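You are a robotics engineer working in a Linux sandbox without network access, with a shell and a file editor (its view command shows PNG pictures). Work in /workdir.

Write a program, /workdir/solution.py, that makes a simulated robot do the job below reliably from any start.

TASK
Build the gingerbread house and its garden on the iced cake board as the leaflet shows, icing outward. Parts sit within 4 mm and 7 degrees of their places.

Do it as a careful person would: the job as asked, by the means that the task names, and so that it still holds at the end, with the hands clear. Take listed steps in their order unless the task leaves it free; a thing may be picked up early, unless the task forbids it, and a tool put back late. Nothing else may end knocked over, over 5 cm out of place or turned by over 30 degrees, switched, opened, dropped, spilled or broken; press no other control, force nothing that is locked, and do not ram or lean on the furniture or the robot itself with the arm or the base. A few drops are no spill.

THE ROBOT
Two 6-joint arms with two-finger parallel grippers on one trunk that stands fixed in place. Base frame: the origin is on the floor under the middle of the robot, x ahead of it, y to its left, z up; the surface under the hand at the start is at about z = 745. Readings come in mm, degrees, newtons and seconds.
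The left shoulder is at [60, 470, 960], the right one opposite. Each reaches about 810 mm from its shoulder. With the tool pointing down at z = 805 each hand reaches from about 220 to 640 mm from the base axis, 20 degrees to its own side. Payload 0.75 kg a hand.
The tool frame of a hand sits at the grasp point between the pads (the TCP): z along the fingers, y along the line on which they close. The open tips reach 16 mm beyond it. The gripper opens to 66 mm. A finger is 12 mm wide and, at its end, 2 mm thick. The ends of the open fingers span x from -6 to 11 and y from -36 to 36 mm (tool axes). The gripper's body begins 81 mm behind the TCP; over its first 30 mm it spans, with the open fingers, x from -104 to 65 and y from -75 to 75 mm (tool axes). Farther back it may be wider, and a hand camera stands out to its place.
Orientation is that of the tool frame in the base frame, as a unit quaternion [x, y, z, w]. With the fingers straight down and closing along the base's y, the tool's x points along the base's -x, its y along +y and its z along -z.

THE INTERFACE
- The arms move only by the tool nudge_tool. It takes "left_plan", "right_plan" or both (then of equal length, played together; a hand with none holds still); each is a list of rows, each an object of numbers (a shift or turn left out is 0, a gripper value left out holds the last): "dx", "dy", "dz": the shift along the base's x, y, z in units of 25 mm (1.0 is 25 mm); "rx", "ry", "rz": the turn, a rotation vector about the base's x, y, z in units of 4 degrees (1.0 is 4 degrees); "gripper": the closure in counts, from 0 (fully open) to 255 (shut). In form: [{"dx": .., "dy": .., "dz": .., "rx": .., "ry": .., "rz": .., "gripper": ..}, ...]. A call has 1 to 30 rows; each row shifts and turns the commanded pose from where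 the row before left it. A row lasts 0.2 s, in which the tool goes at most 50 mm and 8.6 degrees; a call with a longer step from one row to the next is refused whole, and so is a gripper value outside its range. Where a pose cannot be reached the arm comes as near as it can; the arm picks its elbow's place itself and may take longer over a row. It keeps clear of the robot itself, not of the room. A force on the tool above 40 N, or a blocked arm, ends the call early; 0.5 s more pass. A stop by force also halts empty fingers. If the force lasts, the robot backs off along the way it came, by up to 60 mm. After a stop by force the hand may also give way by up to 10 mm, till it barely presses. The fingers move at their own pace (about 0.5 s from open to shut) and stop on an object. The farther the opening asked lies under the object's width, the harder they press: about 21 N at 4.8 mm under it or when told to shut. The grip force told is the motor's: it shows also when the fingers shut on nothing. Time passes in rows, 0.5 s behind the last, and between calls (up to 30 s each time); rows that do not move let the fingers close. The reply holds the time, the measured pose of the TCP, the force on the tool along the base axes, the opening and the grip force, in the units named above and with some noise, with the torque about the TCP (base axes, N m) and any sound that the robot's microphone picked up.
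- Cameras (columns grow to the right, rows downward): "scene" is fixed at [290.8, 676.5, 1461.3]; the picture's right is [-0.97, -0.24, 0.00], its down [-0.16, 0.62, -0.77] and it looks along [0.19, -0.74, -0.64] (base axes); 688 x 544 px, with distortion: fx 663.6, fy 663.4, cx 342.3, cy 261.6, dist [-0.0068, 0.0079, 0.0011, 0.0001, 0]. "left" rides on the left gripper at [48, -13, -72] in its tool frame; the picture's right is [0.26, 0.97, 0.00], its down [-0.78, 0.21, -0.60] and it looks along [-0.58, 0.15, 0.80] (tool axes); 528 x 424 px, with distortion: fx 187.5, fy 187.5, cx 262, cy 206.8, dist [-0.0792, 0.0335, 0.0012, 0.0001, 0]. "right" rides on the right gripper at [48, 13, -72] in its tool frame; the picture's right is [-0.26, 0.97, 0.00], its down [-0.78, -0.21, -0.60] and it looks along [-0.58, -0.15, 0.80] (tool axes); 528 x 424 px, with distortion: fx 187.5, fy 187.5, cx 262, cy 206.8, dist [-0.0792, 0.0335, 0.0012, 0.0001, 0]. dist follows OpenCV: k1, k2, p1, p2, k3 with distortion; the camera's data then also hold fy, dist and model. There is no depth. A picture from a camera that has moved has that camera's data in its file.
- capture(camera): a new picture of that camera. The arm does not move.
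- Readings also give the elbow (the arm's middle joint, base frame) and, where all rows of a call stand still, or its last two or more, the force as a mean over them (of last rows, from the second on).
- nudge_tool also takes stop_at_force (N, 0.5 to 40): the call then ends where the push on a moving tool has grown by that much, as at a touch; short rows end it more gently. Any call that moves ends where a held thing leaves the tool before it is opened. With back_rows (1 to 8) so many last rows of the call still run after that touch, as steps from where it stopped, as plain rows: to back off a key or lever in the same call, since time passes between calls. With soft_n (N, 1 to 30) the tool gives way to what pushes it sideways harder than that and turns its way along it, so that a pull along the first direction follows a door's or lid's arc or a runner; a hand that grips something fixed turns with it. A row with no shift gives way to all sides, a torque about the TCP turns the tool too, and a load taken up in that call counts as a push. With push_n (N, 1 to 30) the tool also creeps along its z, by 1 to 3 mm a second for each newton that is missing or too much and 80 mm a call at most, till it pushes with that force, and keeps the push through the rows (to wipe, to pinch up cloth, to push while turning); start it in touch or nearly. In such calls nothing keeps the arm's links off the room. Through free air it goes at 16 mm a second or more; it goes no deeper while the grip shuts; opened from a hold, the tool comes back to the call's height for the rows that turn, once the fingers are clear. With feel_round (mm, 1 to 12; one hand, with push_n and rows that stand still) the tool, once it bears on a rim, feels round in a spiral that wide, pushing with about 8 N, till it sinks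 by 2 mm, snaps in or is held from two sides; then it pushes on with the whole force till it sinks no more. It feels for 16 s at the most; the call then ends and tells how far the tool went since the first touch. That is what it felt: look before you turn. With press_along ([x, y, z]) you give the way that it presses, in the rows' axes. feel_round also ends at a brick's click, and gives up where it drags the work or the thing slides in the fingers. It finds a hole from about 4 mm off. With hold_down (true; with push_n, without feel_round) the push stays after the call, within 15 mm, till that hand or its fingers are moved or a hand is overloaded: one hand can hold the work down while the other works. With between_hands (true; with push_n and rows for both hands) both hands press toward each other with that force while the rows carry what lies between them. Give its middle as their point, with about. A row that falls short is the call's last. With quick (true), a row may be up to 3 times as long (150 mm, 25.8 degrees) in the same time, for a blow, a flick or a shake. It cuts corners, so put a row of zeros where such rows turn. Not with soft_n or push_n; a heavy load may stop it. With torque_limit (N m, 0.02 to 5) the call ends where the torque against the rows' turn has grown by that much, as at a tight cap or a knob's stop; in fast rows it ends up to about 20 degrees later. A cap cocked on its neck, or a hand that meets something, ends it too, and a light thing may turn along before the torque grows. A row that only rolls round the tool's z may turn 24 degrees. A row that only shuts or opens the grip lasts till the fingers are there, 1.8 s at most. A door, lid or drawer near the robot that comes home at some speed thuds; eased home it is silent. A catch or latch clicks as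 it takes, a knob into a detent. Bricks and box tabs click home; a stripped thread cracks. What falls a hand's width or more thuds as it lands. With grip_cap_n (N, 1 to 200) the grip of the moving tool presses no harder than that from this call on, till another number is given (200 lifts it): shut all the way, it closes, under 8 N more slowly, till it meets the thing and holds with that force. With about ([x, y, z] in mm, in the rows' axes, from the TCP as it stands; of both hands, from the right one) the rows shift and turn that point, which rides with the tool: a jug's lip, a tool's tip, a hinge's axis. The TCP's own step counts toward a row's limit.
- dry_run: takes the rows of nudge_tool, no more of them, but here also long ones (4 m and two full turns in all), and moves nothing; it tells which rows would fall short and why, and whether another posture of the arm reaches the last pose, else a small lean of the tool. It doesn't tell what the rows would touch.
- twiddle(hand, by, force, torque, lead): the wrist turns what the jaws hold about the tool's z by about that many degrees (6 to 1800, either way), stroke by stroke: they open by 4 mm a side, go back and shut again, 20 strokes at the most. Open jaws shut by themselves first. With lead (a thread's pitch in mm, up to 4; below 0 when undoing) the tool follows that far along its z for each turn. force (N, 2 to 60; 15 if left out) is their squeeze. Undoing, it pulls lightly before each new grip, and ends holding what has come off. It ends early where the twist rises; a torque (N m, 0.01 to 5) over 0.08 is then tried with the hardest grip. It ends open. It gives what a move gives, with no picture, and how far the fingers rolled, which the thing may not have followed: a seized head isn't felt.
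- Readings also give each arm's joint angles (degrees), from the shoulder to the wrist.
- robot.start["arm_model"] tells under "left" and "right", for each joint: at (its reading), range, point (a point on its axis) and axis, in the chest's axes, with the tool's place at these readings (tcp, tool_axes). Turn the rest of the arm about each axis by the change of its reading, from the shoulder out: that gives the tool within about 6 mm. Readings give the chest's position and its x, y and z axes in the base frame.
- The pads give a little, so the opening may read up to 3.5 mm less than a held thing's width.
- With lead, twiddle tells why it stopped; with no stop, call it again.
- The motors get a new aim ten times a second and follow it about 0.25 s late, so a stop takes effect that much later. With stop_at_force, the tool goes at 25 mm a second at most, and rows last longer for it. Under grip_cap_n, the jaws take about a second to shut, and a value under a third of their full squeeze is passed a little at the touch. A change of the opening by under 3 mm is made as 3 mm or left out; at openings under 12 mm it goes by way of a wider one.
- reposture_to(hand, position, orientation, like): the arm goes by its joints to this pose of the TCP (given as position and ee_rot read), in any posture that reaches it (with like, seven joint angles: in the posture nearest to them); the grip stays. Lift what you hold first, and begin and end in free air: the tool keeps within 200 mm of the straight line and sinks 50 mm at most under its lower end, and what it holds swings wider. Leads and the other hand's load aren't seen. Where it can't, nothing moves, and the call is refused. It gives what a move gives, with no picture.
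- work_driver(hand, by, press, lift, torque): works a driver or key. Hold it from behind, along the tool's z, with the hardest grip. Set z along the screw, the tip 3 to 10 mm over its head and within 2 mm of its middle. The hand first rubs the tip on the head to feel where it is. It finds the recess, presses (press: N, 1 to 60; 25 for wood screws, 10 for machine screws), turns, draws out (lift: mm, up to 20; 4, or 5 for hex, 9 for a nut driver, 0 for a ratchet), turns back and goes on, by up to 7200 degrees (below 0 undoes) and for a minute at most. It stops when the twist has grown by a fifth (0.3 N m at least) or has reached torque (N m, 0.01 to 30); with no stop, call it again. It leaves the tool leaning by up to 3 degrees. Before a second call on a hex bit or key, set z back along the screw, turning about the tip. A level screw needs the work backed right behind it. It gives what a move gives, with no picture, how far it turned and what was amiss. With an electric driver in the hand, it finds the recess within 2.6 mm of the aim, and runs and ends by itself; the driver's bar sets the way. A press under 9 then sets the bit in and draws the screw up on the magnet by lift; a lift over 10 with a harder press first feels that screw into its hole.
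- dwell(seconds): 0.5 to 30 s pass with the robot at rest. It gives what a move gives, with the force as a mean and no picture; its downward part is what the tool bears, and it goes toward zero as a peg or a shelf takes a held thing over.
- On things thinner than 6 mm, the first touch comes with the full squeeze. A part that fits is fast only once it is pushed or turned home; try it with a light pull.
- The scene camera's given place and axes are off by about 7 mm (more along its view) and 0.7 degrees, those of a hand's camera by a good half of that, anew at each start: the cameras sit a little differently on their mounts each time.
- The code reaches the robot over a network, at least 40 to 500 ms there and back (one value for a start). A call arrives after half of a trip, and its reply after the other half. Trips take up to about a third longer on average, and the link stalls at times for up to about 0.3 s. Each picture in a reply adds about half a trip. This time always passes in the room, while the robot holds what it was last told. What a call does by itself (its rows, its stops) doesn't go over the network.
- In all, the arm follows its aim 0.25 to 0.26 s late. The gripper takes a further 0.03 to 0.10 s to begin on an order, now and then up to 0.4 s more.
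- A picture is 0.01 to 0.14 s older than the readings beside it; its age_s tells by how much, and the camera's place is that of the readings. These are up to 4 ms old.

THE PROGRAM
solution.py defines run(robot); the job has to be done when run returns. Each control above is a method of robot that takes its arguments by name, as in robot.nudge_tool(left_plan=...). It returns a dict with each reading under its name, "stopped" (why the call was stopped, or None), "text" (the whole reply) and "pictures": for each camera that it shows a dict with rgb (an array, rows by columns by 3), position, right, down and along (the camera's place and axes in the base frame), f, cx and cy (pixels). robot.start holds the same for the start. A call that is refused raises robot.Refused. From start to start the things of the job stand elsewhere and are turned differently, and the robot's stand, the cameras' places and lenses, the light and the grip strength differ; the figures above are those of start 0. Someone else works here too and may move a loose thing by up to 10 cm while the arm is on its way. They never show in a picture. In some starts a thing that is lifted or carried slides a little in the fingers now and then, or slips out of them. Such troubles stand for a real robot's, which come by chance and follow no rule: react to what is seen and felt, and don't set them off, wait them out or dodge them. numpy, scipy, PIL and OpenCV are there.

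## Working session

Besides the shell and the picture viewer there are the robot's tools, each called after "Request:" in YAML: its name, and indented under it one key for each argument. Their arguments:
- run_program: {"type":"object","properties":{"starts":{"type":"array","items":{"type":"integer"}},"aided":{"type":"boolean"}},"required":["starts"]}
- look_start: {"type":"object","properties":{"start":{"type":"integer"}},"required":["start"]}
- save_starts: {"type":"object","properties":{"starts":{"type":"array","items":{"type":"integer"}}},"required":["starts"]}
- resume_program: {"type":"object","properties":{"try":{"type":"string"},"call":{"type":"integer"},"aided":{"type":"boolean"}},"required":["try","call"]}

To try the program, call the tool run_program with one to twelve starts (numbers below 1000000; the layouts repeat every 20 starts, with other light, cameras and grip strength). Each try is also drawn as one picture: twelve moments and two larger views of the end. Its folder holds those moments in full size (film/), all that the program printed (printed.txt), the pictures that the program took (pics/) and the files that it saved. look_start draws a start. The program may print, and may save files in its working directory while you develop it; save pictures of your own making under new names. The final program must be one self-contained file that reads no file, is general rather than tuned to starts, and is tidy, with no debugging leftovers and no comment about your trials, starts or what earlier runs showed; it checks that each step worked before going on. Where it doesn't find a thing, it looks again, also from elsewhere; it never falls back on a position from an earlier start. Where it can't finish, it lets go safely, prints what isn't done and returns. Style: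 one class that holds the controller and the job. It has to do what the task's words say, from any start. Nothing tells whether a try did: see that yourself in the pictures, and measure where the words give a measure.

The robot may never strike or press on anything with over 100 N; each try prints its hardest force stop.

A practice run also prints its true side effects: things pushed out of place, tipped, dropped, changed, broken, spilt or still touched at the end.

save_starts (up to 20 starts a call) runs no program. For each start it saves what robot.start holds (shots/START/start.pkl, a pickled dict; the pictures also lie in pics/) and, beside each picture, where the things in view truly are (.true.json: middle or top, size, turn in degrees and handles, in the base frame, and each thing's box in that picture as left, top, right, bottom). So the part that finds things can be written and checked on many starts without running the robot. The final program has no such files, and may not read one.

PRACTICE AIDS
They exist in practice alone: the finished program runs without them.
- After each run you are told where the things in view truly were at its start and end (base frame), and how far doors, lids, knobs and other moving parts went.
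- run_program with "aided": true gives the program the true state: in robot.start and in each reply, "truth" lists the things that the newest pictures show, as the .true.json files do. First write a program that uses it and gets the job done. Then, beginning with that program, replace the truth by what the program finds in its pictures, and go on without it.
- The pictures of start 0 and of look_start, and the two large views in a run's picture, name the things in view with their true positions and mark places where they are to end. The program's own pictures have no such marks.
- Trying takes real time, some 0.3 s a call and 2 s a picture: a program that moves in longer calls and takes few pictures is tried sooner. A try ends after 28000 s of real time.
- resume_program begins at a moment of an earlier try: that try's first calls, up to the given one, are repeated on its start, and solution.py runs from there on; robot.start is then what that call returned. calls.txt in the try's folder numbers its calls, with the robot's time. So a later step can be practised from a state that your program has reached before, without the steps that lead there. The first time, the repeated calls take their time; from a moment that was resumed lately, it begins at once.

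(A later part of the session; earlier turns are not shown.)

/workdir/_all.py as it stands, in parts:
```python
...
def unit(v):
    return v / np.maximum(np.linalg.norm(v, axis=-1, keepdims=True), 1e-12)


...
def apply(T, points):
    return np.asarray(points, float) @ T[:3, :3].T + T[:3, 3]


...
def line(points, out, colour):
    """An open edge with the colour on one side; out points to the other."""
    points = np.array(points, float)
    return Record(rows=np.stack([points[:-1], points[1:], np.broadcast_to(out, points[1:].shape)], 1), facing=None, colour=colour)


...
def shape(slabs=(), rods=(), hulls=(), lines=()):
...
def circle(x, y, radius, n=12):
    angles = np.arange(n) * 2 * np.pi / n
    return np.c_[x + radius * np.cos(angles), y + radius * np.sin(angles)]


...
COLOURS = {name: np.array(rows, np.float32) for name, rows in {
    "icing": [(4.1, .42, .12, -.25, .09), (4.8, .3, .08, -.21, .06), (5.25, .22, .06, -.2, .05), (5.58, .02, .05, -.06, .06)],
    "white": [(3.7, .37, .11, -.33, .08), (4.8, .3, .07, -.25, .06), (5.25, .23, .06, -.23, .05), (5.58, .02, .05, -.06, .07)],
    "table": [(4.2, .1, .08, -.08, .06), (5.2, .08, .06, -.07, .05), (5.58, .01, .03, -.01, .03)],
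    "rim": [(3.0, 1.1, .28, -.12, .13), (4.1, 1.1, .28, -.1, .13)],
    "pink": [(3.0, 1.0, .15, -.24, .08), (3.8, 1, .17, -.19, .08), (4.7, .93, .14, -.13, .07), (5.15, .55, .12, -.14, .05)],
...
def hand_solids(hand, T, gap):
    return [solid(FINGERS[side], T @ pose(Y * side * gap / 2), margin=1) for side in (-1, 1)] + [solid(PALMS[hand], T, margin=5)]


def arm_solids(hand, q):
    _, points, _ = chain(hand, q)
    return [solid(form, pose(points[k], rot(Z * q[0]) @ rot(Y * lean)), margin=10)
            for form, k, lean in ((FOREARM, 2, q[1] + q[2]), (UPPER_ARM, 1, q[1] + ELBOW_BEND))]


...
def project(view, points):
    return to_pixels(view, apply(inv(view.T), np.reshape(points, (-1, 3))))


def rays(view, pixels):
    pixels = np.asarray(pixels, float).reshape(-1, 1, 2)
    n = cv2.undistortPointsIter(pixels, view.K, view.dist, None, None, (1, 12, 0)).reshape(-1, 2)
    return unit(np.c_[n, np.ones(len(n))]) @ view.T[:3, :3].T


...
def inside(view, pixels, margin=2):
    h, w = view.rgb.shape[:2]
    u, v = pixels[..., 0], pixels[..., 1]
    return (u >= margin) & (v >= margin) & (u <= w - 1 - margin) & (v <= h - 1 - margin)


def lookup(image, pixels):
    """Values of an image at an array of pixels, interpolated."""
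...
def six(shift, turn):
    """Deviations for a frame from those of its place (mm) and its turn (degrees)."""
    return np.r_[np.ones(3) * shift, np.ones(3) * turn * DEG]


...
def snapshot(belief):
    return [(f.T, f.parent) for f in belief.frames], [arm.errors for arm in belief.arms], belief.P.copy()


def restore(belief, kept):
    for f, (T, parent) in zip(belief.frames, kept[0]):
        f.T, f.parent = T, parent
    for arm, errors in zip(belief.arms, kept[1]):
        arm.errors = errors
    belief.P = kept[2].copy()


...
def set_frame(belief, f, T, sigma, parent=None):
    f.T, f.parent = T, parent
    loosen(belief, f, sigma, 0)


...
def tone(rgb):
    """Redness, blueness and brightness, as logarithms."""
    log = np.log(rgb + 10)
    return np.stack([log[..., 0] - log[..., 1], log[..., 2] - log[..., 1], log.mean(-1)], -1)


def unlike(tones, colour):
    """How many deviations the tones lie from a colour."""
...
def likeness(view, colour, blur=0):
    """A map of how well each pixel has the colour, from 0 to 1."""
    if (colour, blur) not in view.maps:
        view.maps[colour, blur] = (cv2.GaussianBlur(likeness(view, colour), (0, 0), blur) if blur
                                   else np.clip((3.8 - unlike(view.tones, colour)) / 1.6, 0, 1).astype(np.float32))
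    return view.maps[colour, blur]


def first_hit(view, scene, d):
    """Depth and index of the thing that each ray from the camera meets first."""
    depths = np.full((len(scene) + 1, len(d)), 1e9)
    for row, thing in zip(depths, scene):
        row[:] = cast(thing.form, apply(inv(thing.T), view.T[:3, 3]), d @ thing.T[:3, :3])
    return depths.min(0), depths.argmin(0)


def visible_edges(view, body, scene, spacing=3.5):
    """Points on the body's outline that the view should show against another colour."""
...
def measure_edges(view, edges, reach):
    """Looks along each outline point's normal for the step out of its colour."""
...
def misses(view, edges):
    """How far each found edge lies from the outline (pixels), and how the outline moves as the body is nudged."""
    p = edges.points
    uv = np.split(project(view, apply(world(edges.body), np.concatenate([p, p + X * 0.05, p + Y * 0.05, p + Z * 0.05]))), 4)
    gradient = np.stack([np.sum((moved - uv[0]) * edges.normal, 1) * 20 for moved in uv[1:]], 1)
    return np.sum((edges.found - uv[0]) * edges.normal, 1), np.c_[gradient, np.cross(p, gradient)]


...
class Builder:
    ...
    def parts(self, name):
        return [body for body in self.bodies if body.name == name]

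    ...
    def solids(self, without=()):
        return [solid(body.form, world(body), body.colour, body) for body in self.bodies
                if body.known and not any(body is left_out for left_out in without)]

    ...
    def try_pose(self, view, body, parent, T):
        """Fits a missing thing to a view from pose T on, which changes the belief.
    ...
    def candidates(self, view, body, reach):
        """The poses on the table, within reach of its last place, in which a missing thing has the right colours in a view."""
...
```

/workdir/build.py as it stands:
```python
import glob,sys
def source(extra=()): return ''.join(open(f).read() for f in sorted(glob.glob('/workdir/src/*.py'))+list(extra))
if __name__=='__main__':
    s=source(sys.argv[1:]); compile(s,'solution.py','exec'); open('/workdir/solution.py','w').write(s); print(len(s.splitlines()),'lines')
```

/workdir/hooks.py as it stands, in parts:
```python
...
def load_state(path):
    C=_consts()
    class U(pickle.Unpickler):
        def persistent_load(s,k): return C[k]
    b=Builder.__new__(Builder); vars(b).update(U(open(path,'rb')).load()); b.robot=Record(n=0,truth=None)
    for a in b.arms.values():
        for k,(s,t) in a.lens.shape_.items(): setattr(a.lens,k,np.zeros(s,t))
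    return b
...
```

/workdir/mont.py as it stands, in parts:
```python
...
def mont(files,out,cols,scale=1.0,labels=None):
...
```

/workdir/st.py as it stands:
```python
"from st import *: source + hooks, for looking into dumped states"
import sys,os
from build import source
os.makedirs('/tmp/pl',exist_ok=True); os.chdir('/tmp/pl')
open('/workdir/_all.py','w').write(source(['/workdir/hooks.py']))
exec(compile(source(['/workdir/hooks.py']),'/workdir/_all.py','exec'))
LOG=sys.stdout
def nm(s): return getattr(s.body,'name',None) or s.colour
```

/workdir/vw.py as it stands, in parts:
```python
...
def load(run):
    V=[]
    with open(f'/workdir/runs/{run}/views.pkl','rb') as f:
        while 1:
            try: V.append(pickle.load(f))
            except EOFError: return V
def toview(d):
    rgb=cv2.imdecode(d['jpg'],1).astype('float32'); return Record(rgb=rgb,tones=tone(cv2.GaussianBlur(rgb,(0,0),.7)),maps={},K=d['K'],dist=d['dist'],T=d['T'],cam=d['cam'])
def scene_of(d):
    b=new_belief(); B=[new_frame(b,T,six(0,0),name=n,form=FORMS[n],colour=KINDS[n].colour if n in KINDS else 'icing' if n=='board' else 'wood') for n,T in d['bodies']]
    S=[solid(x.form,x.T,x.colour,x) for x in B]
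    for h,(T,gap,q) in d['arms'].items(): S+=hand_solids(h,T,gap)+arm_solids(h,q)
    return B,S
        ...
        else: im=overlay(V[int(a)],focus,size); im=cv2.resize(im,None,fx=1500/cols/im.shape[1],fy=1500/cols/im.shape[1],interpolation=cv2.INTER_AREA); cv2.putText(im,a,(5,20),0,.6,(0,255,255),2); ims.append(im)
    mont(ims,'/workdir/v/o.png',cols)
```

```bash
cd /workdir && cut -c1-110 runs/022_start100/log.txt | grep -v "travel\|retire" | awk 'NR<400' | grep -n "overlook\|SET\|Set\|lolli" | head -60; python - <<'E'
from vw import *
V=load('022_start100')
for i,d in enumerate(V[:130]):
    if d['cam'][0]!='s':
        v=toview(d); P=np.array([[364,-512,756],[420,-574,756.]]); u=project(v,P); 
        print(i,d['cam'],d['call'],inside(v,u),u.round().tolist(),np.linalg.norm(P-v.T[:3,3],axis=1).round(), [n for n,T in d['bodies'] if n in('lollipop','red gumdrop')])
E
```

```text
6:  21.3 #8 overlook  
9:  37.2 #11 overlook  
12:  47.0 #14 overlook  
15:  58.2 #17 overlook  
18:  72.3 #21 overlook  
21:  85.2 #25 overlook  
24:  95.1 #28 overlook  
27: 104.6 #31 overlook  
30: 114.7 #34 overlook  
33: 126.2 #38 overlook  
36: 137.0 #41 overlook  
39: 148.6 SETBACK0 lollipop and lollipop not found
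40: 148.6 PRINT Setback: lollipop and lollipop not found.
43: 164.6 #48 overlook  
46: 174.2 #51 overlook  
49: 184.5 #54 overlook  
52: 196.4 #57 overlook  
55: 205.9 #61 overlook  
58: 215.9 #64 overlook  
61: 225.2 #67 overlook  
64: 236.2 #70 overlook  
67: 256.7 #75 overlook  
70: 268.8 #79 overlook  
73: 277.2 #83 overlook  
76: 288.2 SETBACK1 lollipop and lollipop not found
77: 288.2 PRINT Setback: lollipop and lollipop not found.
80: 305.7 #90 overlook  
83: 313.7 #93 overlook  
86: 320.3 #96 overlook  
89: 333.7 #100 overlook  
92: 342.9 #103 overlook  
95: 352.4 #106 overlook  
98: 362.5 #109 overlook  
101: 371.6 #112 overlook  
104: 380.0 #115 overlook  
107: 401.8 #121 overlook  
110: 416.3 #125 overlook  
113: 424.8 SETBACK2 lollipop and lollipop not found
114: 424.8 PRINT Setback: lollipop and lollipop not found.
117: 445.0 #133 overlook  
120: 453.8 #136 overlook  
123: 465.6 #139 overlook  
126: 480.3 #144 overlook  
129: 490.4 #147 overlook  
132: 510.9 #152 overlook  
135: 519.3 #155 overlook  
138: 527.1 #158 overlook  
141: 536.0 #161 overlook  
144: 544.7 #164 overlook  
147: 552.5 #167 overlook  
150: 562.2 SETBACK3 lollipop not found
151: 562.2 PRINT Setback: lollipop not found.
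154: 579.0 #176 overlook  
157: 591.8 #180 overlook  
160: 600.0 #184 overlook  
181: 667.1  #224 plan lollipop [-40. -48.  41.]
182: 667.1  #224 plan lollipop [ 40. -48.  41.]
4 right 10 [False False] [[20000.0, 20000.0], [20000.0, 20000.0]] [360. 409.] []
6 right 13 [ True  True] [[166.0, 294.0], [200.0, 370.0]] [170. 222.] []
8 right 16 [False False] [[-20000.0, 20000.0], [-20000.0, 20000.0]] [446. 511.] []
10 left 20 [ True  True] [[356.0, 224.0], [364.0, 214.0]] [1067. 1118.] []
12 right 24 [False False] [[152.0, -193.0], [57.0, -323.0]] [449. 515.] []
14 right 27 [ True  True] [[349.0, 86.0], [321.0, 36.0]] [302. 345.] []
16 left 30 [False False] [[565.0, 67.0], [569.0, 36.0]] [ 970. 1021.] []
18 right 33 [False False] [[1931.0, -523.0], [893.0, -360.0]] [272. 262.] []
20 left 37 [False False] [[-20000.0, 20000.0], [-20000.0, 20000.0]] [702. 750.] []
22 left 40 [False False] [[583.0, 90.0], [628.0, 42.0]] [927. 971.] []
24 right 43 [ True  True] [[226.0, 201.0], [154.0, 158.0]] [216. 207.] []
28 right 50 [False False] [[2185.0, -2204.0], [2459.0, -3510.0]] [437. 486.] []
30 right 53 [ True  True] [[398.0, 206.0], [414.0, 168.0]] [464. 480.] []
32 left 56 [False False] [[20000.0, 20000.0], [20000.0, 20000.0]] [788. 840.] []
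34 right 60 [ True  True] [[281.0, 132.0], [284.0, 65.0]] [286. 299.] []
36 left 63 [False False] [[639.0, -343.0], [710.0, -600.0]] [700. 748.] []
38 right 66 [ True  True] [[294.0, 273.0], [295.0, 226.0]] [355. 341.] []
40 left 69 [False False] [[-1834.0, -2886.0], [-2329.0, -2969.0]] [657. 714.] []
42 left 74 [False False] [[2013.0, 1100.0], [2227.0, 1028.0]] [924. 966.] []
44 right 78 [False False] [[254.0, -120.0], [139.0, -145.0]] [271. 303.] []
46 left 82 [False False] [[786.0, 313.0], [971.0, 289.0]] [812. 855.] []
48 right 85 [ True  True] [[425.0, 280.0], [456.0, 234.0]] [385. 401.] []
52 right 92 [False False] [[566.0, 179.0], [810.0, 61.0]] [386. 413.] []
54 right 95 [ True False] [[479.0, 185.0], [529.0, 99.0]] [332. 324.] []
56 left 99 [False False] [[-20000.0, 20000.0], [-20000.0, 20000.0]] [557. 618.] []
58 right 102 [ True  True] [[139.0, 66.0], [77.0, 58.0]] [306. 366.] []
60 left 105 [False False] [[1383.0, 1647.0], [1624.0, 1679.0]] [810. 854.] []
62 left 108 [False False] [[118.0, 457.0], [126.0, 491.0]] [889. 943.] []
64 right 111 [False False] [[4297.0, -2199.0], [1537.0, -1118.0]] [260. 225.] []
66 right 114 [False False] [[20000.0, 20000.0], [20000.0, 20000.0]] [315. 331.] []
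68 left 120 [ True  True] [[375.0, 214.0], [378.0, 200.0]] [ 999. 1042.] []
70 right 124 [ True  True] [[316.0, 294.0], [334.0, 250.0]] [368. 363.] []
72 right 127 [ True  True] [[243.0, 279.0], [267.0, 244.0]] [384. 397.] []
76 right 135 [False False] [[572.0, 148.0], [654.0, 45.0]] [349. 394.] []
78 right 138 [False False] [[628.0, 854.0], [728.0, 896.0]] [676. 740.] []
80 right 143 [False False] [[368.0, -48.0], [305.0, -92.0]] [245. 305.] []
82 right 146 [ True  True] [[311.0, 108.0], [280.0, 60.0]] [271. 315.] []
84 left 151 [False False] [[424.0, 517.0], [446.0, 492.0]] [894. 935.] []
86 left 154 [False False] [[529.0, 344.0], [580.0, 339.0]] [818. 869.] []
88 left 157 [False False] [[779.0, 473.0], [942.0, 494.0]] [928. 970.] []
90 right 160 [ True  True] [[402.0, 331.0], [425.0, 291.0]] [460. 471.] []
92 right 163 [False False] [[-20000.0, 20000.0], [-20000.0, 20000.0]] [381. 404.] []
94 right 166 [ True  True] [[371.0, 227.0], [356.0, 168.0]] [290. 265.] []
96 left 170 [False False] [[364.0, 422.0], [387.0, 421.0]] [832. 890.] ['lollipop']
100 left 179 [False False] [[669.0, -59.0], [625.0, -108.0]] [446. 506.] ['lollipop']
102 left 183 [False False] [[991.0, 195.0], [1330.0, 85.0]] [707. 750.] ['lollipop']
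104 right 186 [ True  True] [[234.0, 165.0], [203.0, 233.0]] [220. 212.] ['lollipop']
106 right 190 [False False] [[-149.0, 3067.0], [262.0, 4021.0]] [491. 527.] ['lollipop', 'lollipop', 'red gumdrop']
107 right 224 [False False] [[315.0, 2382.0], [800.0, 3171.0]] [394. 441.] ['lollipop', 'lollipop', 'red gumdrop']
108 left 228 [False False] [[-20000.0, 20000.0], [-20000.0, 20000.0]] [646. 700.] ['lollipop', 'lollipop', 'red gumdrop']
109 left 247 [False False] [[-20000.0, 20000.0], [-20000.0, 20000.0]] [683. 738.] ['lollipop', 'lollipop', 'red gumdrop']
111 left 253 [ True  True] [[209.0, 211.0], [230.0, 219.0]] [531. 586.] ['lollipop', 'lollipop', 'red gumdrop']
113 left 259 [ True  True] [[209.0, 207.0], [230.0, 215.0]] [531. 585.] ['lollipop', 'lollipop', 'red gumdrop']
114 right 259 [False False] [[-6706.0, -5136.0], [-2538.0, -1919.0]] [399. 472.] ['lollipop', 'lollipop', 'red gumdrop']
116 left 275 [ True  True] [[206.0, 217.0], [227.0, 225.0]] [528. 582.] ['lollipop', 'lollipop', 'red gumdrop']
117 right 275 [False False] [[-6709.0, -5157.0], [-2534.0, -1922.0]] [399. 471.] ['lollipop', 'lollipop', 'red gumdrop']
119 left 286 [ True  True] [[204.0, 229.0], [225.0, 236.0]] [526. 581.] ['lollipop', 'lollipop', 'red gumdrop']
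120 right 286 [False False] [[-6736.0, -5180.0], [-2536.0, -1924.0]] [399. 471.] ['lollipop', 'lollipop', 'red gumdrop']
122 left 299 [ True  True] [[210.0, 212.0], [229.0, 221.0]] [570. 623.] ['lollipop', 'lollipop', 'red gumdrop']
123 right 299 [False False] [[-6832.0, -5250.0], [-2551.0, -1934.0]] [398. 471.] ['lollipop', 'lollipop', 'red gumdrop']
125 left 302 [ True  True] [[147.0, 269.0], [162.0, 274.0]] [859. 916.] ['lollipop', 'lollipop', 'red gumdrop']
126 left 320 [ True  True] [[145.0, 267.0], [161.0, 273.0]] [841. 897.] ['lollipop', 'lollipop', 'red gumdrop']
128 left 325 [ True  True] [[232.0, 267.0], [250.0, 275.0]] [527. 590.] ['lollipop', 'lollipop', 'red gumdrop']
```

```bash
cd /workdir && cat > t70.py <<'E'
from vw import *
V=load('022_start100'); ims=[]
P=np.array([[364,-512,756],[420,-574,756.]])
for i in (3,6,14,24,34,58,82,104):
    d=V[i]; v=toview(d); u=project(v,P).mean(0); s=70
    x,y=[int(np.clip(u[k]-s,0,v.rgb.shape[1-k]-2*s)) for k in(0,1)]
    im=cv2.resize(v.rgb[y:y+2*s,x:x+2*s,::-1].astype('uint8'),(375,375),interpolation=cv2.INTER_CUBIC); cv2.putText(im,str(i),(5,20),0,.6,(0,255,255),2); ims.append(im)
mont(ims,'/workdir/v/o.png',4)
E
python t70.py; sed -n 1,163p src/d_fit.py
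```

```text
# ---------------------------------------------------------------- fitting shapes to pictures
# A body is a frame with a shape. The scene lists all that may hide it: records of a shape, its pose and its colour.

def tone(rgb):
    """Redness, blueness and brightness, as logarithms."""
    log = np.log(rgb + 10)
    return np.stack([log[..., 0] - log[..., 1], log[..., 2] - log[..., 1], log.mean(-1)], -1)


def unlike(tones, colour):
    """How many deviations the tones lie from a colour."""
    if colour == "stripes":
        return np.minimum(unlike(tones, "red"), unlike(tones, "white"))
    knots, bright = COLOURS[colour].T, tones[..., 2]
    red, red_spread, blue, blue_spread = (np.interp(bright, knots[0], values).astype(np.float32) for values in knots[1:])
    beyond = np.maximum(np.maximum(knots[0, 0] - bright, bright - knots[0, -1]) + 0.1, 0)
    return np.sqrt(((tones[..., 0] - red) / red_spread) ** 2 + ((tones[..., 1] - blue) / blue_spread) ** 2 + (beyond / 0.14) ** 2)


def likeness(view, colour, blur=0):
    """A map of how well each pixel has the colour, from 0 to 1."""
    if (colour, blur) not in view.maps:
        view.maps[colour, blur] = (cv2.GaussianBlur(likeness(view, colour), (0, 0), blur) if blur
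                                   else np.clip((3.8 - unlike(view.tones, colour)) / 1.6, 0, 1).astype(np.float32))
    return view.maps[colour, blur]


def first_hit(view, scene, d):
    """Depth and index of the thing that each ray from the camera meets first."""
    depths = np.full((len(scene) + 1, len(d)), 1e9)
    for row, thing in zip(depths, scene):
        row[:] = cast(thing.form, apply(inv(thing.T), view.T[:3, 3]), d @ thing.T[:3, :3])
    return depths.min(0), depths.argmin(0)


def visible_edges(view, body, scene, spacing=3.5):
    """Points on the body's outline that the view should show against another colour."""
    T = world(body)
    eye = apply(inv(T), view.T[:3, 3])
    rows, colours = outline(body.form, eye)
    length = np.linalg.norm(rows[:, 1] - rows[:, 0], axis=1)
    points, which, share = dotted(rows[:, 0], rows[:, 1], 0.8)
    along = unit(rows[:, 1] - rows[:, 0])[which]
    uv = project(view, apply(T, points))
    tangent = project(view, apply(T, points + along * 0.1)) - uv
    scale = np.linalg.norm(tangent, axis=1) * 10
    run = np.cumsum(np.where(inside(view, uv, 4), scale * (length / np.bincount(which))[which], 0))
    corner = np.minimum(share, 1 - share) * length[which] * scale
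    keep = np.flatnonzero((np.diff(run // spacing, prepend=0) > 0) & ((corner > 1.2) | (length[which] < 6)))
    points, uv, which, along = points[keep], uv[keep], which[keep], along[keep]
    out = np.cross(along, points - eye)
    out = unit(out * np.sign(np.sum(out * rows[which, 2], 1))[:, None])
    normal = unit(tangent[keep])[:, ::-1] * [1, -1]
    normal *= np.sign(np.sum(normal * (project(view, apply(T, points + out * 0.1)) - uv), 1))[:, None]
    colours, reach = colours[which], np.linalg.norm(points - eye, axis=1)
    keep = cast(body.form, eye, unit(points + out * 0.15 - eye)) > reach - 2.5
    others = [thing for thing in scene if thing.body is not body]
    if others and keep.any():
        depth, hit = first_hit(view, others, rays(view, np.concatenate([uv + 3 * normal, uv - 2.5 * normal])))
        behind = np.array([thing.colour for thing in others] + [""])[hit[:len(uv)]]
        keep &= (depth[:len(uv)] > reach - 3) & (depth[len(uv):] > reach - 3)
        keep &= (behind != colours) | (depth[:len(uv)] < reach + 1) & (colours != body.colour)
    return Record(view=view, body=body, points=points[keep], uv=uv[keep], normal=normal[keep], colours=colours[keep], segment=which[keep],
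                  bias=np.hypot(0.3, 0.25 * view.K[0, 0] / reach[keep]))


def measure_edges(view, edges, reach):
    """Looks along each outline point's normal for the step out of its colour."""
    steps = np.arange(-2 * reach - 4, 2 * reach + 5) / 2
    path = edges.uv[:, None] + steps[:, None] * edges.normal[:, None]
    aside = edges.normal[:, None, ::-1] * [0.8, -0.8]
    profile = (lookup(view.rgb, path + aside) + lookup(view.rgb, path - aside)) / 2
    tones = tone(profile)
    slope = np.linalg.norm(profile[:, 2:] - profile[:, :-2], axis=2)
    off = np.zeros(tones.shape[:2], np.float32)
    for colour in np.unique(edges.colours):
        off[edges.colours == colour] = unlike(tones[edges.colours == colour], colour)
    inner, outer = off[:, 1:-7], off[:, 7:-1]
    contrast = np.linalg.norm((tones[:, 7:-1] - tones[:, 1:-7]) * np.float32([2, 2, 1]), axis=2)
    before, peak, after = slope[:, 2:-4], slope[:, 3:-3], slope[:, 4:-2]
    parted = np.clip((outer - inner + 0.3) / 1.2, 0.4 * np.isin(edges.colours, ("white", "stripes"))[:, None], 1)
    merit = (np.clip((4.6 - inner) / 1.5, 0, 1) * parted * np.clip((contrast - 0.07) / 0.2, 0, 1)
             * (peak >= before) * (peak > after) * inside(view, path[:, 4:-4]))
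    strength = np.sqrt(peak / np.maximum((peak * (merit > 0)).max(1, keepdims=True), 1e-6))
    best = np.argmax(merit * strength * np.exp(-np.square(steps[4:-4] / reach)), 1)
    rows = np.arange(len(best))
    b, p, a = before[rows, best], peak[rows, best], after[rows, best]
    shift = steps[4:-4][best] + 0.25 * (a - b) / np.maximum(2 * p - a - b, 1e-6)
    edges.merit, edges.dark = merit[rows, best], tones[:, len(steps) // 2 + np.array([-3, 3]), 2].max(1) < 3.55
    edges.found = edges.uv + np.where(edges.merit > 0, shift, 0)[:, None] * edges.normal
    return edges


def misses(view, edges):
    """How far each found edge lies from the outline (pixels), and how the outline moves as the body is nudged."""
    p = edges.points
    uv = np.split(project(view, apply(world(edges.body), np.concatenate([p, p + X * 0.05, p + Y * 0.05, p + Z * 0.05]))), 4)
    gradient = np.stack([np.sum((moved - uv[0]) * edges.normal, 1) * 20 for moved in uv[1:]], 1)
    return np.sum((edges.found - uv[0]) * edges.normal, 1), np.c_[gradient, np.cross(p, gradient)]


def edge_equations(view, edges, tolerance):
    """Robust normal equations for the body's nudge; its edges may be seen a little too far out or in, each and all together."""
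    miss, J = misses(view, edges)
    J = lifted(J, 1)
    weight = edges.merit / ((0.8 * tolerance) ** 2 + np.bincount(edges.segment, edges.merit)[edges.segment] * edges.bias ** 2)
    weight /= (1 + (miss / tolerance) ** 2) ** 2
    H, g = J.T @ (J * weight[:, None]), J.T @ (miss * weight)
    share = H[:6, 6] / (H[6, 6] + 1 / 0.2 ** 2)
    return H[:6, :6] - np.outer(share, H[6, :6]), g[:6] - share * g[6]


def edge_groups(views, bodies, scene, spacing):
    """The edges of each body in each view, from where the cameras are believed to be."""
    for view in views:
        view.T = world(view.frame)
    return [edges for view in views for body in bodies if len((edges := visible_edges(view, body, scene, spacing)).uv) > 2]


def group_sensitivity(belief, groups):
    return np.concatenate([relative_sensitivity(belief, edges.body, edges.view.frame) for edges in groups])


def fit(belief, views, bodies, scene, reaches=(8, 4, 2.5), blurs=()):
    """Corrects the belief so that the bodies' outlines lie on the views' edges; gives the edges of each body in each view."""
    total = search(belief, edge_groups(views, bodies, scene(), 9), blurs) if blurs else np.zeros(len(belief.P))
    for reach in reaches:
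        groups = [measure_edges(edges.view, edges, reach) for edges in edge_groups(views, bodies, scene(), 3.5 if reach < 5 else 5)]
        if not groups:
            return []
        J = group_sensitivity(belief, groups)
        PJ = belief.P @ J.T
        S = J @ PJ + np.diag(np.tile(six(0.12, 0.08) ** 2, len(groups)))
        for share in (0.8, 0.5, 0.35, 0.3):
            H, g = zip(*[edge_equations(edges.view, edges, max(reach * share, 0.8)) for edges in groups])
            H = block_diag(*H)
            gain = np.linalg.solve((H @ S + np.eye(len(S))).T, PJ.T).T
            step = gain @ (np.concatenate(g) + H @ J @ total) - total
            shift_belief(belief, step)
            total += step
            for view in views:
                view.T = world(view.frame)
    belief.P = belief.P - gain @ H @ PJ.T
    belief.P = (belief.P + belief.P.T) / 2
    for edges in groups:
        edges.good = (edges.merit > 0.2) & (np.abs(misses(edges.view, edges)[0]) < 1.3)
    return groups


def careful_fit(belief, views, bodies, scene):
    """A fit that seeks as far round as the doubt asks for."""
    spread = max(doubt(belief, body, view.frame, body.form.box) * view.K[0, 0]
                 / apart(world(body) @ pose(body.form.middle), world(view.frame))[0] for view in views for body in bodies)
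    blurs = [blur for blur in (10, 7, 5, 3.5, 2.5, 1.5) if blur < spread] if spread > 4 else ()
    return fit(belief, views, bodies, scene, (8, 4, 2.5) if spread > 1.5 else (4, 2.5), blurs)


def support(groups, body=None):
    """How many outline points were found where the fit has them, and how many were looked for outside deep shadow."""
    good = np.concatenate([edges.good[edges.good | ~edges.dark] for edges in groups if body is None or edges.body is body] + [[]])
    return int(good.sum()), len(good)
```

View /workdir/v/o.png

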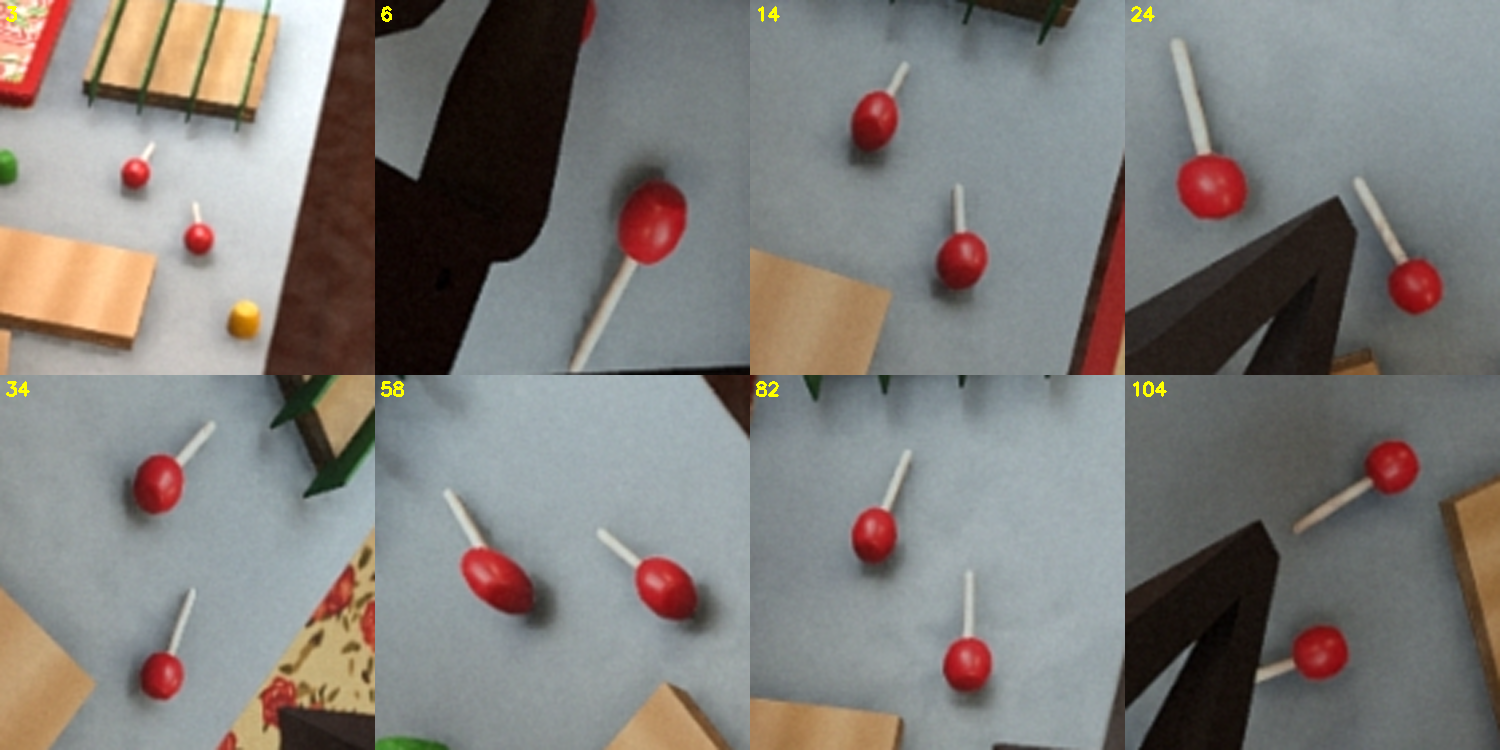

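```bash
cd /workdir && cat > t71.py <<'E'
from st import *
import pickle
b=load_state('/workdir/runs/022_start100/sb0.pkl')
V=[]
with open('/workdir/runs/022_start100/views.pkl','rb') as f:
    while 1:
        try: V.append(pickle.load(f))
        except EOFError: break
def toview(d):
    rgb=cv2.imdecode(d['jpg'],1).astype('float32'); return Record(rgb=rgb,tones=tone(cv2.GaussianBlur(rgb,(0,0),.7)),maps={},K=d['K'],dist=d['dist'],T=d['T'],cam=d['cam'])
L=b.parts('lollipop')[0]; ims=[]
P=np.array([[364,-512,756],[420,-574,756.]])
for i in (14,24,34,82):
    d=V[i]; v=toview(d); set_frame(b.belief,b.overseer,v.T,six(1,.3)); v.frame=b.overseer
    A=[s for h,(T,gap,q) in d['arms'].items() for s in hand_solids(h,T,gap)+arm_solids(h,q)]; b.scene=lambda:b.solids()+A
    C=b.candidates(v,L,1000); print(i,[ (T[:2,3].round().tolist(),round(np.degrees(np.arctan2(T[1,2],T[0,2])))) for T in C])
    for T in C:
        kept=snapshot(b.belief); L.known=True; print('   ',b.try_pose(v,L,None,T)); L.known=False; restore(b.belief,kept)
    u=project(v,P).mean(0); s=70; x,y=[int(np.clip(u[k]-s,0,v.rgb.shape[1-k]-2*s)) for k in(0,1)]
    for c in ('red','white','table'):
        ims.append(cv2.resize((likeness(v,c)[y:y+2*s,x:x+2*s]*255).astype('uint8'),(250,250)))
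    print(v.tones[y+5,x+70],v.tones[y+70,x+5],v.tones[y+70,x+70])
cv2.imwrite('/workdir/v/o.png',np.vstack([np.hstack(ims[:6]),np.hstack(ims[6:])]))
print(COLOURS['table'],COLOURS['white'])
E
OMP_NUM_THREADS=1 python t71.py
```

```text
14 [([356.0, -151.0], -155), ([401.0, -154.0], -92), ([388.0, -154.0], -31), ([376.0, -152.0], -117)]
    (0, 1, np.float64(0.78))
    (0, 13, np.float64(0.61))
    (0, 19, np.float64(0.84))
    (0, 14, np.float64(0.45))
[-0.1  0.   4.7] [-0. -0.  5.] [-0.1  0.   5. ]
24 [([475.0, -162.0], -89), ([372.0, -487.0], -142), ([372.0, -494.0], 147), ([367.0, -488.0], 117)]
    (0, 3, np.float64(0.32))
    (3, 30, np.float64(1.0))
    (0, 25, np.float64(0.5))
    (13, 37, np.float64(1.0))
[-0.1  0.   5.2] [-0.1  0.   5. ] [-0.1  0.   5. ]
34 [([366.0, -492.0], -135), ([505.0, -376.0], -178), ([478.0, -334.0], -80), ([366.0, -493.0], 160)]
    (0, 23, np.float64(0.91))
    (20, 65, np.float64(1.0))
    (0, 9, np.float64(0.58))
    (0, 33, np.float64(1.0))
[-0.1  0.   5.1] [-0.  -0.   5.1] [-0.1  0.   5.1]
82 [([465.0, -160.0], -113), ([475.0, -161.0], -90), ([354.0, -153.0], -94), ([397.0, -156.0], -105)]
    (0, 12, np.float64(0.87))
    (0, 0, np.float64(0.23))
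    (0, 15, np.float64(0.88))
    (0, 10, np.float64(0.36))
[-0.1  0.   5. ] [-0.   0.   4.9] [-0.1  0.   5.2]
[[ 4.2  0.1  0.1 -0.1  0.1]
 [ 5.2  0.1  0.1 -0.1  0.1]
 [ 5.6  0.   0.  -0.   0. ]] [[ 3.7  0.4  0.1 -0.3  0.1]
 [ 4.8  0.3  0.1 -0.2  0.1]
 [ 5.2  0.2  0.1 -0.2  0.1]
 [ 5.6  0.   0.1 -0.1  0.1]]
```

View /workdir/v/o.png

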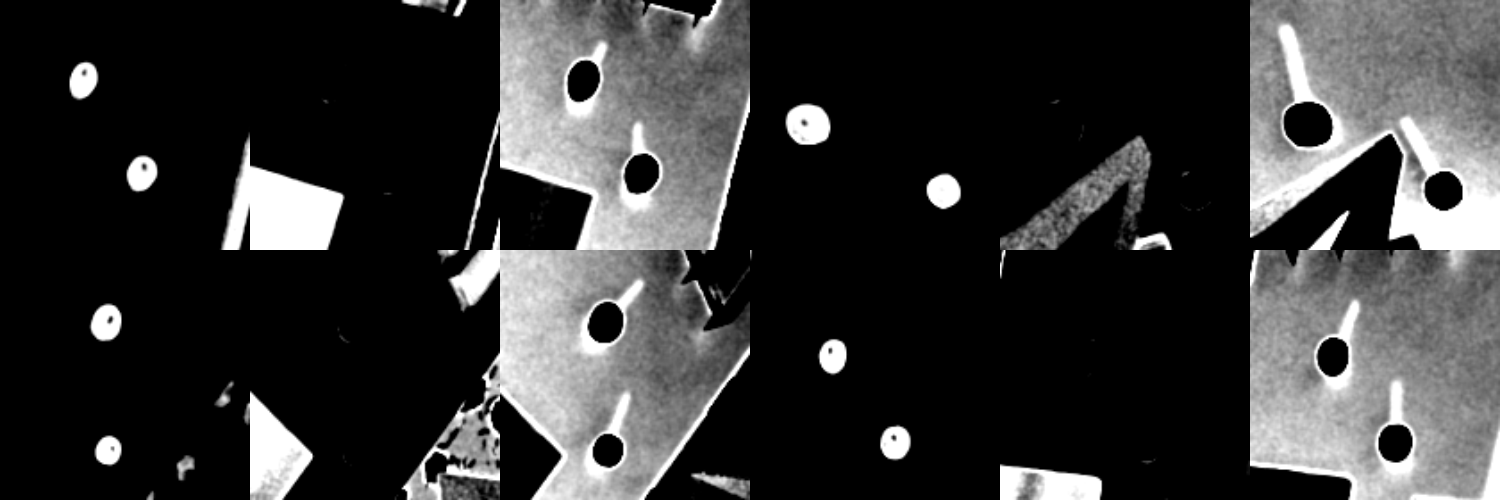

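```bash
cd /workdir && sed -n 1,40p src/bb_parts.py && cat > t72.py <<'E'
from vw import *
import glob,os
out=[]
for run in sorted(os.path.basename(p) for r in ('019','020','021','022') for p in glob.glob(f'/workdir/runs/{r}_start*')):
    try: V=load(run)
    except Exception as e: continue
    n=0
    for i,d in enumerate(V):
        if d['cam'][0]=='s' and i%12: continue
        Ls=[T for nme,T in d['bodies'] if nme=='lollipop']
        if not Ls: continue
        v=None
        for T in Ls:
            dist=np.linalg.norm(T[:3,3]-d['T'][:3,3])
            if dist>260 and d['cam'][0]!='s': continue
            if v is None: v=toview(d); B,S=scene_of(d)
            body=[b for b in B if b.T is T or b.name=='lollipop' and np.allclose(b.T,T)][0]
            e=visible_edges(v,body,S)
            if (e.colours=='white').sum()<8: continue
            measure_edges(v,e,2.5); good=(e.merit>.1)&(np.abs(misses(v,e)[0])<1.3)
            if good[e.colours=='red'].mean()<.7 if (e.colours=='red').any() else 1: continue
            pts=apply(T,np.outer([-22,-28,-34,-40],Z)); u=project(v,pts)
            if not inside(v,u).all(): continue
            hit=first_hit(v,S,rays(v,u))[1]
            if not all(h<len(S) and S[h].body is body for h in hit): continue
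            t=np.median(lookup(tone(v.rgb),u),0)
            ax=unit(u[-1]-u[0]); nrm=ax[::-1]*[1,-1]; w=2.2*v.K[0,0]/dist
            bg=np.median(lookup(v.tones,np.r_[u+nrm*(w+4),u-nrm*(w+4)]),0)
            out.append((int(run.split('start')[1]),d['cam'][0],abs(T[2,2])<.4 and T[2,3]<775,*t,*bg,good[e.colours=='white'].mean()))
pickle.dump(out,open('/tmp/stem.pkl','wb')); print(len(out))
E
OMP_NUM_THREADS=1 timeout 550 python t72.py
```

```text
# ---------------------------------------------------------------- the kit
# A colour goes from shade to full light in rows of brightness, redness with its deviation and blueness with its deviation.

COLOURS = {name: np.array(rows, np.float32) for name, rows in {
    "icing": [(4.1, .42, .12, -.25, .09), (4.8, .3, .08, -.21, .06), (5.25, .22, .06, -.2, .05), (5.58, .02, .05, -.06, .06)],
    "white": [(3.7, .37, .11, -.33, .08), (4.8, .3, .07, -.25, .06), (5.25, .23, .06, -.23, .05), (5.58, .02, .05, -.06, .07)],
    "table": [(4.2, .1, .08, -.08, .06), (5.2, .08, .06, -.07, .05), (5.58, .01, .03, -.01, .03)],
    "rim": [(3.0, 1.1, .28, -.12, .13), (4.1, 1.1, .28, -.1, .13)],
    "pink": [(3.0, 1.0, .15, -.24, .08), (3.8, 1, .17, -.19, .08), (4.7, .93, .14, -.13, .07), (5.15, .55, .12, -.14, .05)],
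    "green": [(3.2, -.05, .14, -.62, .18), (4.2, -.2, .14, -.7, .14), (4.8, -.15, .11, -.61, .12), (5.1, -.09, .11, -.5, .12)],
    "yellow": [(3.7, .53, .1, -1.3, .32), (4.3, .45, .09, -1.35, .36), (4.8, .37, .07, -1.12, .27), (5.3, .15, .06, -.68, .14)],
    "lime": [(3.3, -.45, .14, -.95, .18), (4.25, -.52, .12, -1.05, .16), (4.6, -.5, .12, -.95, .16), (5.1, -.3, .12, -.6, .14)],
    "lemon": [(3.6, .52, .09, -1.6, .28), (4.25, .44, .08, -1.8, .3), (4.6, .38, .08, -1.62, .3), (4.9, .31, .08, -1.25, .24),
              (5.3, .12, .07, -.75, .14)],
    "hole": [(2.7, .5, .35, -.25, .2), (4.3, .5, .35, -.25, .2)],
    "finger": [(2.5, .3, .15, -.08, .06), (2.9, .42, .17, -.18, .08), (3.3, .36, .14, -.21, .08), (4.1, .25, .11, -.16, .08)],
    "ginger": [(2.65, .82, .13, -.13, .06), (2.9, 1.02, .15, -.32, .1), (3.3, .95, .12, -.68, .13), (3.8, .81, .1, -.78, .13),
               (4.3, .75, .09, -.75, .13), (4.75, .68, .09, -.65, .13)],
    "door": [(3.2, 1.5, .22, -.35, .15), (3.8, 1.55, .22, -.45, .15), (4.4, 1.3, .22, -.3, .15)],
    "wood": [(3.6, .57, .11, -.55, .15), (4.3, .45, .07, -.48, .08), (4.85, .4, .06, -.48, .07), (5.2, .31, .05, -.4, .06),
             (5.45, .1, .05, -.29, .05)],
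    "red": [(2.9, 1.3, .2, 0, .07), (3.6, 1.55, .26, -.03, .1), (4.3, 1.55, .22, -.02, .1), (4.85, 1.0, .15, -.06, .08)],
}.items()}

# The board's frame is the middle of its top, with the rings toward -y. A cookie stands on its origin with x along its
# foot and its icing toward -y. A sweet's axis is its z.
BOARD_TOP = 758.5
GRIP = 16  # newtons that a cookie bears well
UPRIGHT = pose(R=rot(X * 90 * DEG))


def board_shape():
    rods = []
    for s, t in itertools.product((-1, 1), (-1, 1)):
        rods.append(rod((s * 46 + t * 6.95, 3.3, 3), (s * 46 + t * 6.95, 60.7, 3), 3.6, "pink"))
        rods.append(rod((s * 46 - 4.9, 32 + t * 64.9, 2.8), (s * 46 + 4.9, 32 + t * 64.9, 2.8), 3.5, "pink"))
        rods.append(rod((s * 115 + t * 33.5, -25, 2.2), (s * 115 + t * 33.5, -15, 2.2), 3.4, "green"))
        rods += [rod((s * 115 + t * 14.2, y, 2.2), (s * 115 + t * 24.9, y, 2.2), 3.4, "green") for y in (-26.9, -13.1)]
    for x, colour in ((-70, "pink"), (0, "yellow"), (70, "green")):
        rods += [rod(a, b, 2.65, colour, False) for a, b in zip(*loop_edges([lifted(circle(x, -84, 15.4, 14), 2.6)]))]
2001
```

```bash
cd /workdir && cat > t73.py <<'E'
from vw import *
D=pickle.load(open('/tmp/stem.pkl','rb'))
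A=np.array([(d[0],d[1]=='s',*d[2:]) for d in D],float)
import PIL.Image, PIL.ImageDraw
W=500; im=np.full((W,3*W,3),255,np.uint8)
def plot(k,x,y,xr,yr,col):
    for a,b in zip(x,y): cv2.circle(im,(int(k*W+(a-xr[0])/(xr[1]-xr[0])*W),int(W-(b-yr[0])/(yr[1]-yr[0])*W)),2,col,-1)
for lying,col in ((0,(200,0,0)),(1,(0,0,220))):
    a=A[A[:,2]==lying]
    plot(0,a[:,5],a[:,3],(3.2,5.7),(-.2,.7),col); plot(1,a[:,5],a[:,4],(3.2,5.7),(-.6,.2),col)
a=A[A[:,2]==1]; plot(2,a[:,5]-a[:,8],a[:,3]-a[:,6],(-.6,.6),(-.3,.5),(0,0,220))
cv2.line(im,(2*W+250,0),(2*W+250,W),(0,0,0)); cv2.line(im,(2*W,int(W-.3/.8*W)),(3*W,int(W-.3/.8*W)),(0,0,0))
K=COLOURS['white']
for s in(-3,0,3):
    x=np.linspace(3.2,5.7,60); plot(0,x,np.interp(x,K[:,0],K[:,1]+s*K[:,2]),(3.2,5.7),(-.2,.7),(0,150,0)); plot(1,x,np.interp(x,K[:,0],K[:,3]+s*K[:,4]),(3.2,5.7),(-.6,.2),(0,150,0))
cv2.imwrite('/workdir/v/o.png',im)
for s in np.unique(A[:,0]):
    a=A[(A[:,0]==s)&(A[:,2]==1)]
    if len(a): 
        u=unlike(a[:,3:6].astype('float32'),'white'); print(int(s),len(a),'%.1f/%.1f g%.2f'%(np.median(u),u.max(),np.median(a[:,9])),end=' | ')
E
python t73.py
```

```text
22 11 2.9/3.5 g0.11 | 26 7 0.7/1.3 g0.97 | 43 8 2.1/2.2 g1.00 | 44 26 1.2/3.0 g1.00 | 45 26 1.2/2.8 g0.96 | 47 12 1.0/1.1 g1.00 | 49 17 1.9/3.8 g1.00 | 52 6 1.1/1.5 g1.00 | 53 41 1.2/2.4 g0.89 | 55 21 1.5/2.9 g1.00 | 57 36 0.7/1.9 g0.95 | 58 9 3.3/3.7 g0.95 | 60 16 1.9/2.4 g0.88 | 61 34 2.0/3.2 g0.93 | 62 13 1.7/2.9 g1.00 | 66 13 1.0/2.5 g1.00 | 68 38 0.7/1.7 g1.00 | 70 22 1.2/2.6 g0.93 | 71 20 1.0/3.9 g1.00 | 73 14 1.0/1.9 g0.95 | 74 26 0.9/1.3 g1.00 | 76 22 1.4/3.0 g0.98 | 79 36 0.9/2.4 g0.89 | 80 5 1.0/1.3 g0.96 | 81 18 0.7/1.9 g0.97 | 82 7 0.5/0.9 g1.00 | 83 11 2.0/3.1 g1.00 | 84 22 2.0/2.7 g1.00 | 85 17 0.7/1.0 g0.95 | 86 20 0.8/3.0 g0.98 | 87 15 2.2/2.9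 g1.00 | 88 31 1.0/3.3 g1.00 | 89 19 1.3/1.9 g0.93 | 90 33 1.4/2.8 g0.94 | 91 23 1.4/3.2 g0.96 | 92 12 1.1/1.1 g1.00 | 93 7 0.8/2.7 g0.88 | 94 27 1.1/1.8 g0.90 | 95 30 0.5/4.3 g1.00 | 96 18 1.1/3.1 g1.00 | 97 16 1.7/2.6 g1.00 | 98 11 1.4/1.9 g1.00 | 99 19 1.1/3.7 g0.97 | 100 2 5.6/5.8 g0.26 | 101 11 2.2/2.8 g0.97 | 102 17 2.0/2.8 g1.00 | 105 13 0.6/2.0 g0.88 | 
```

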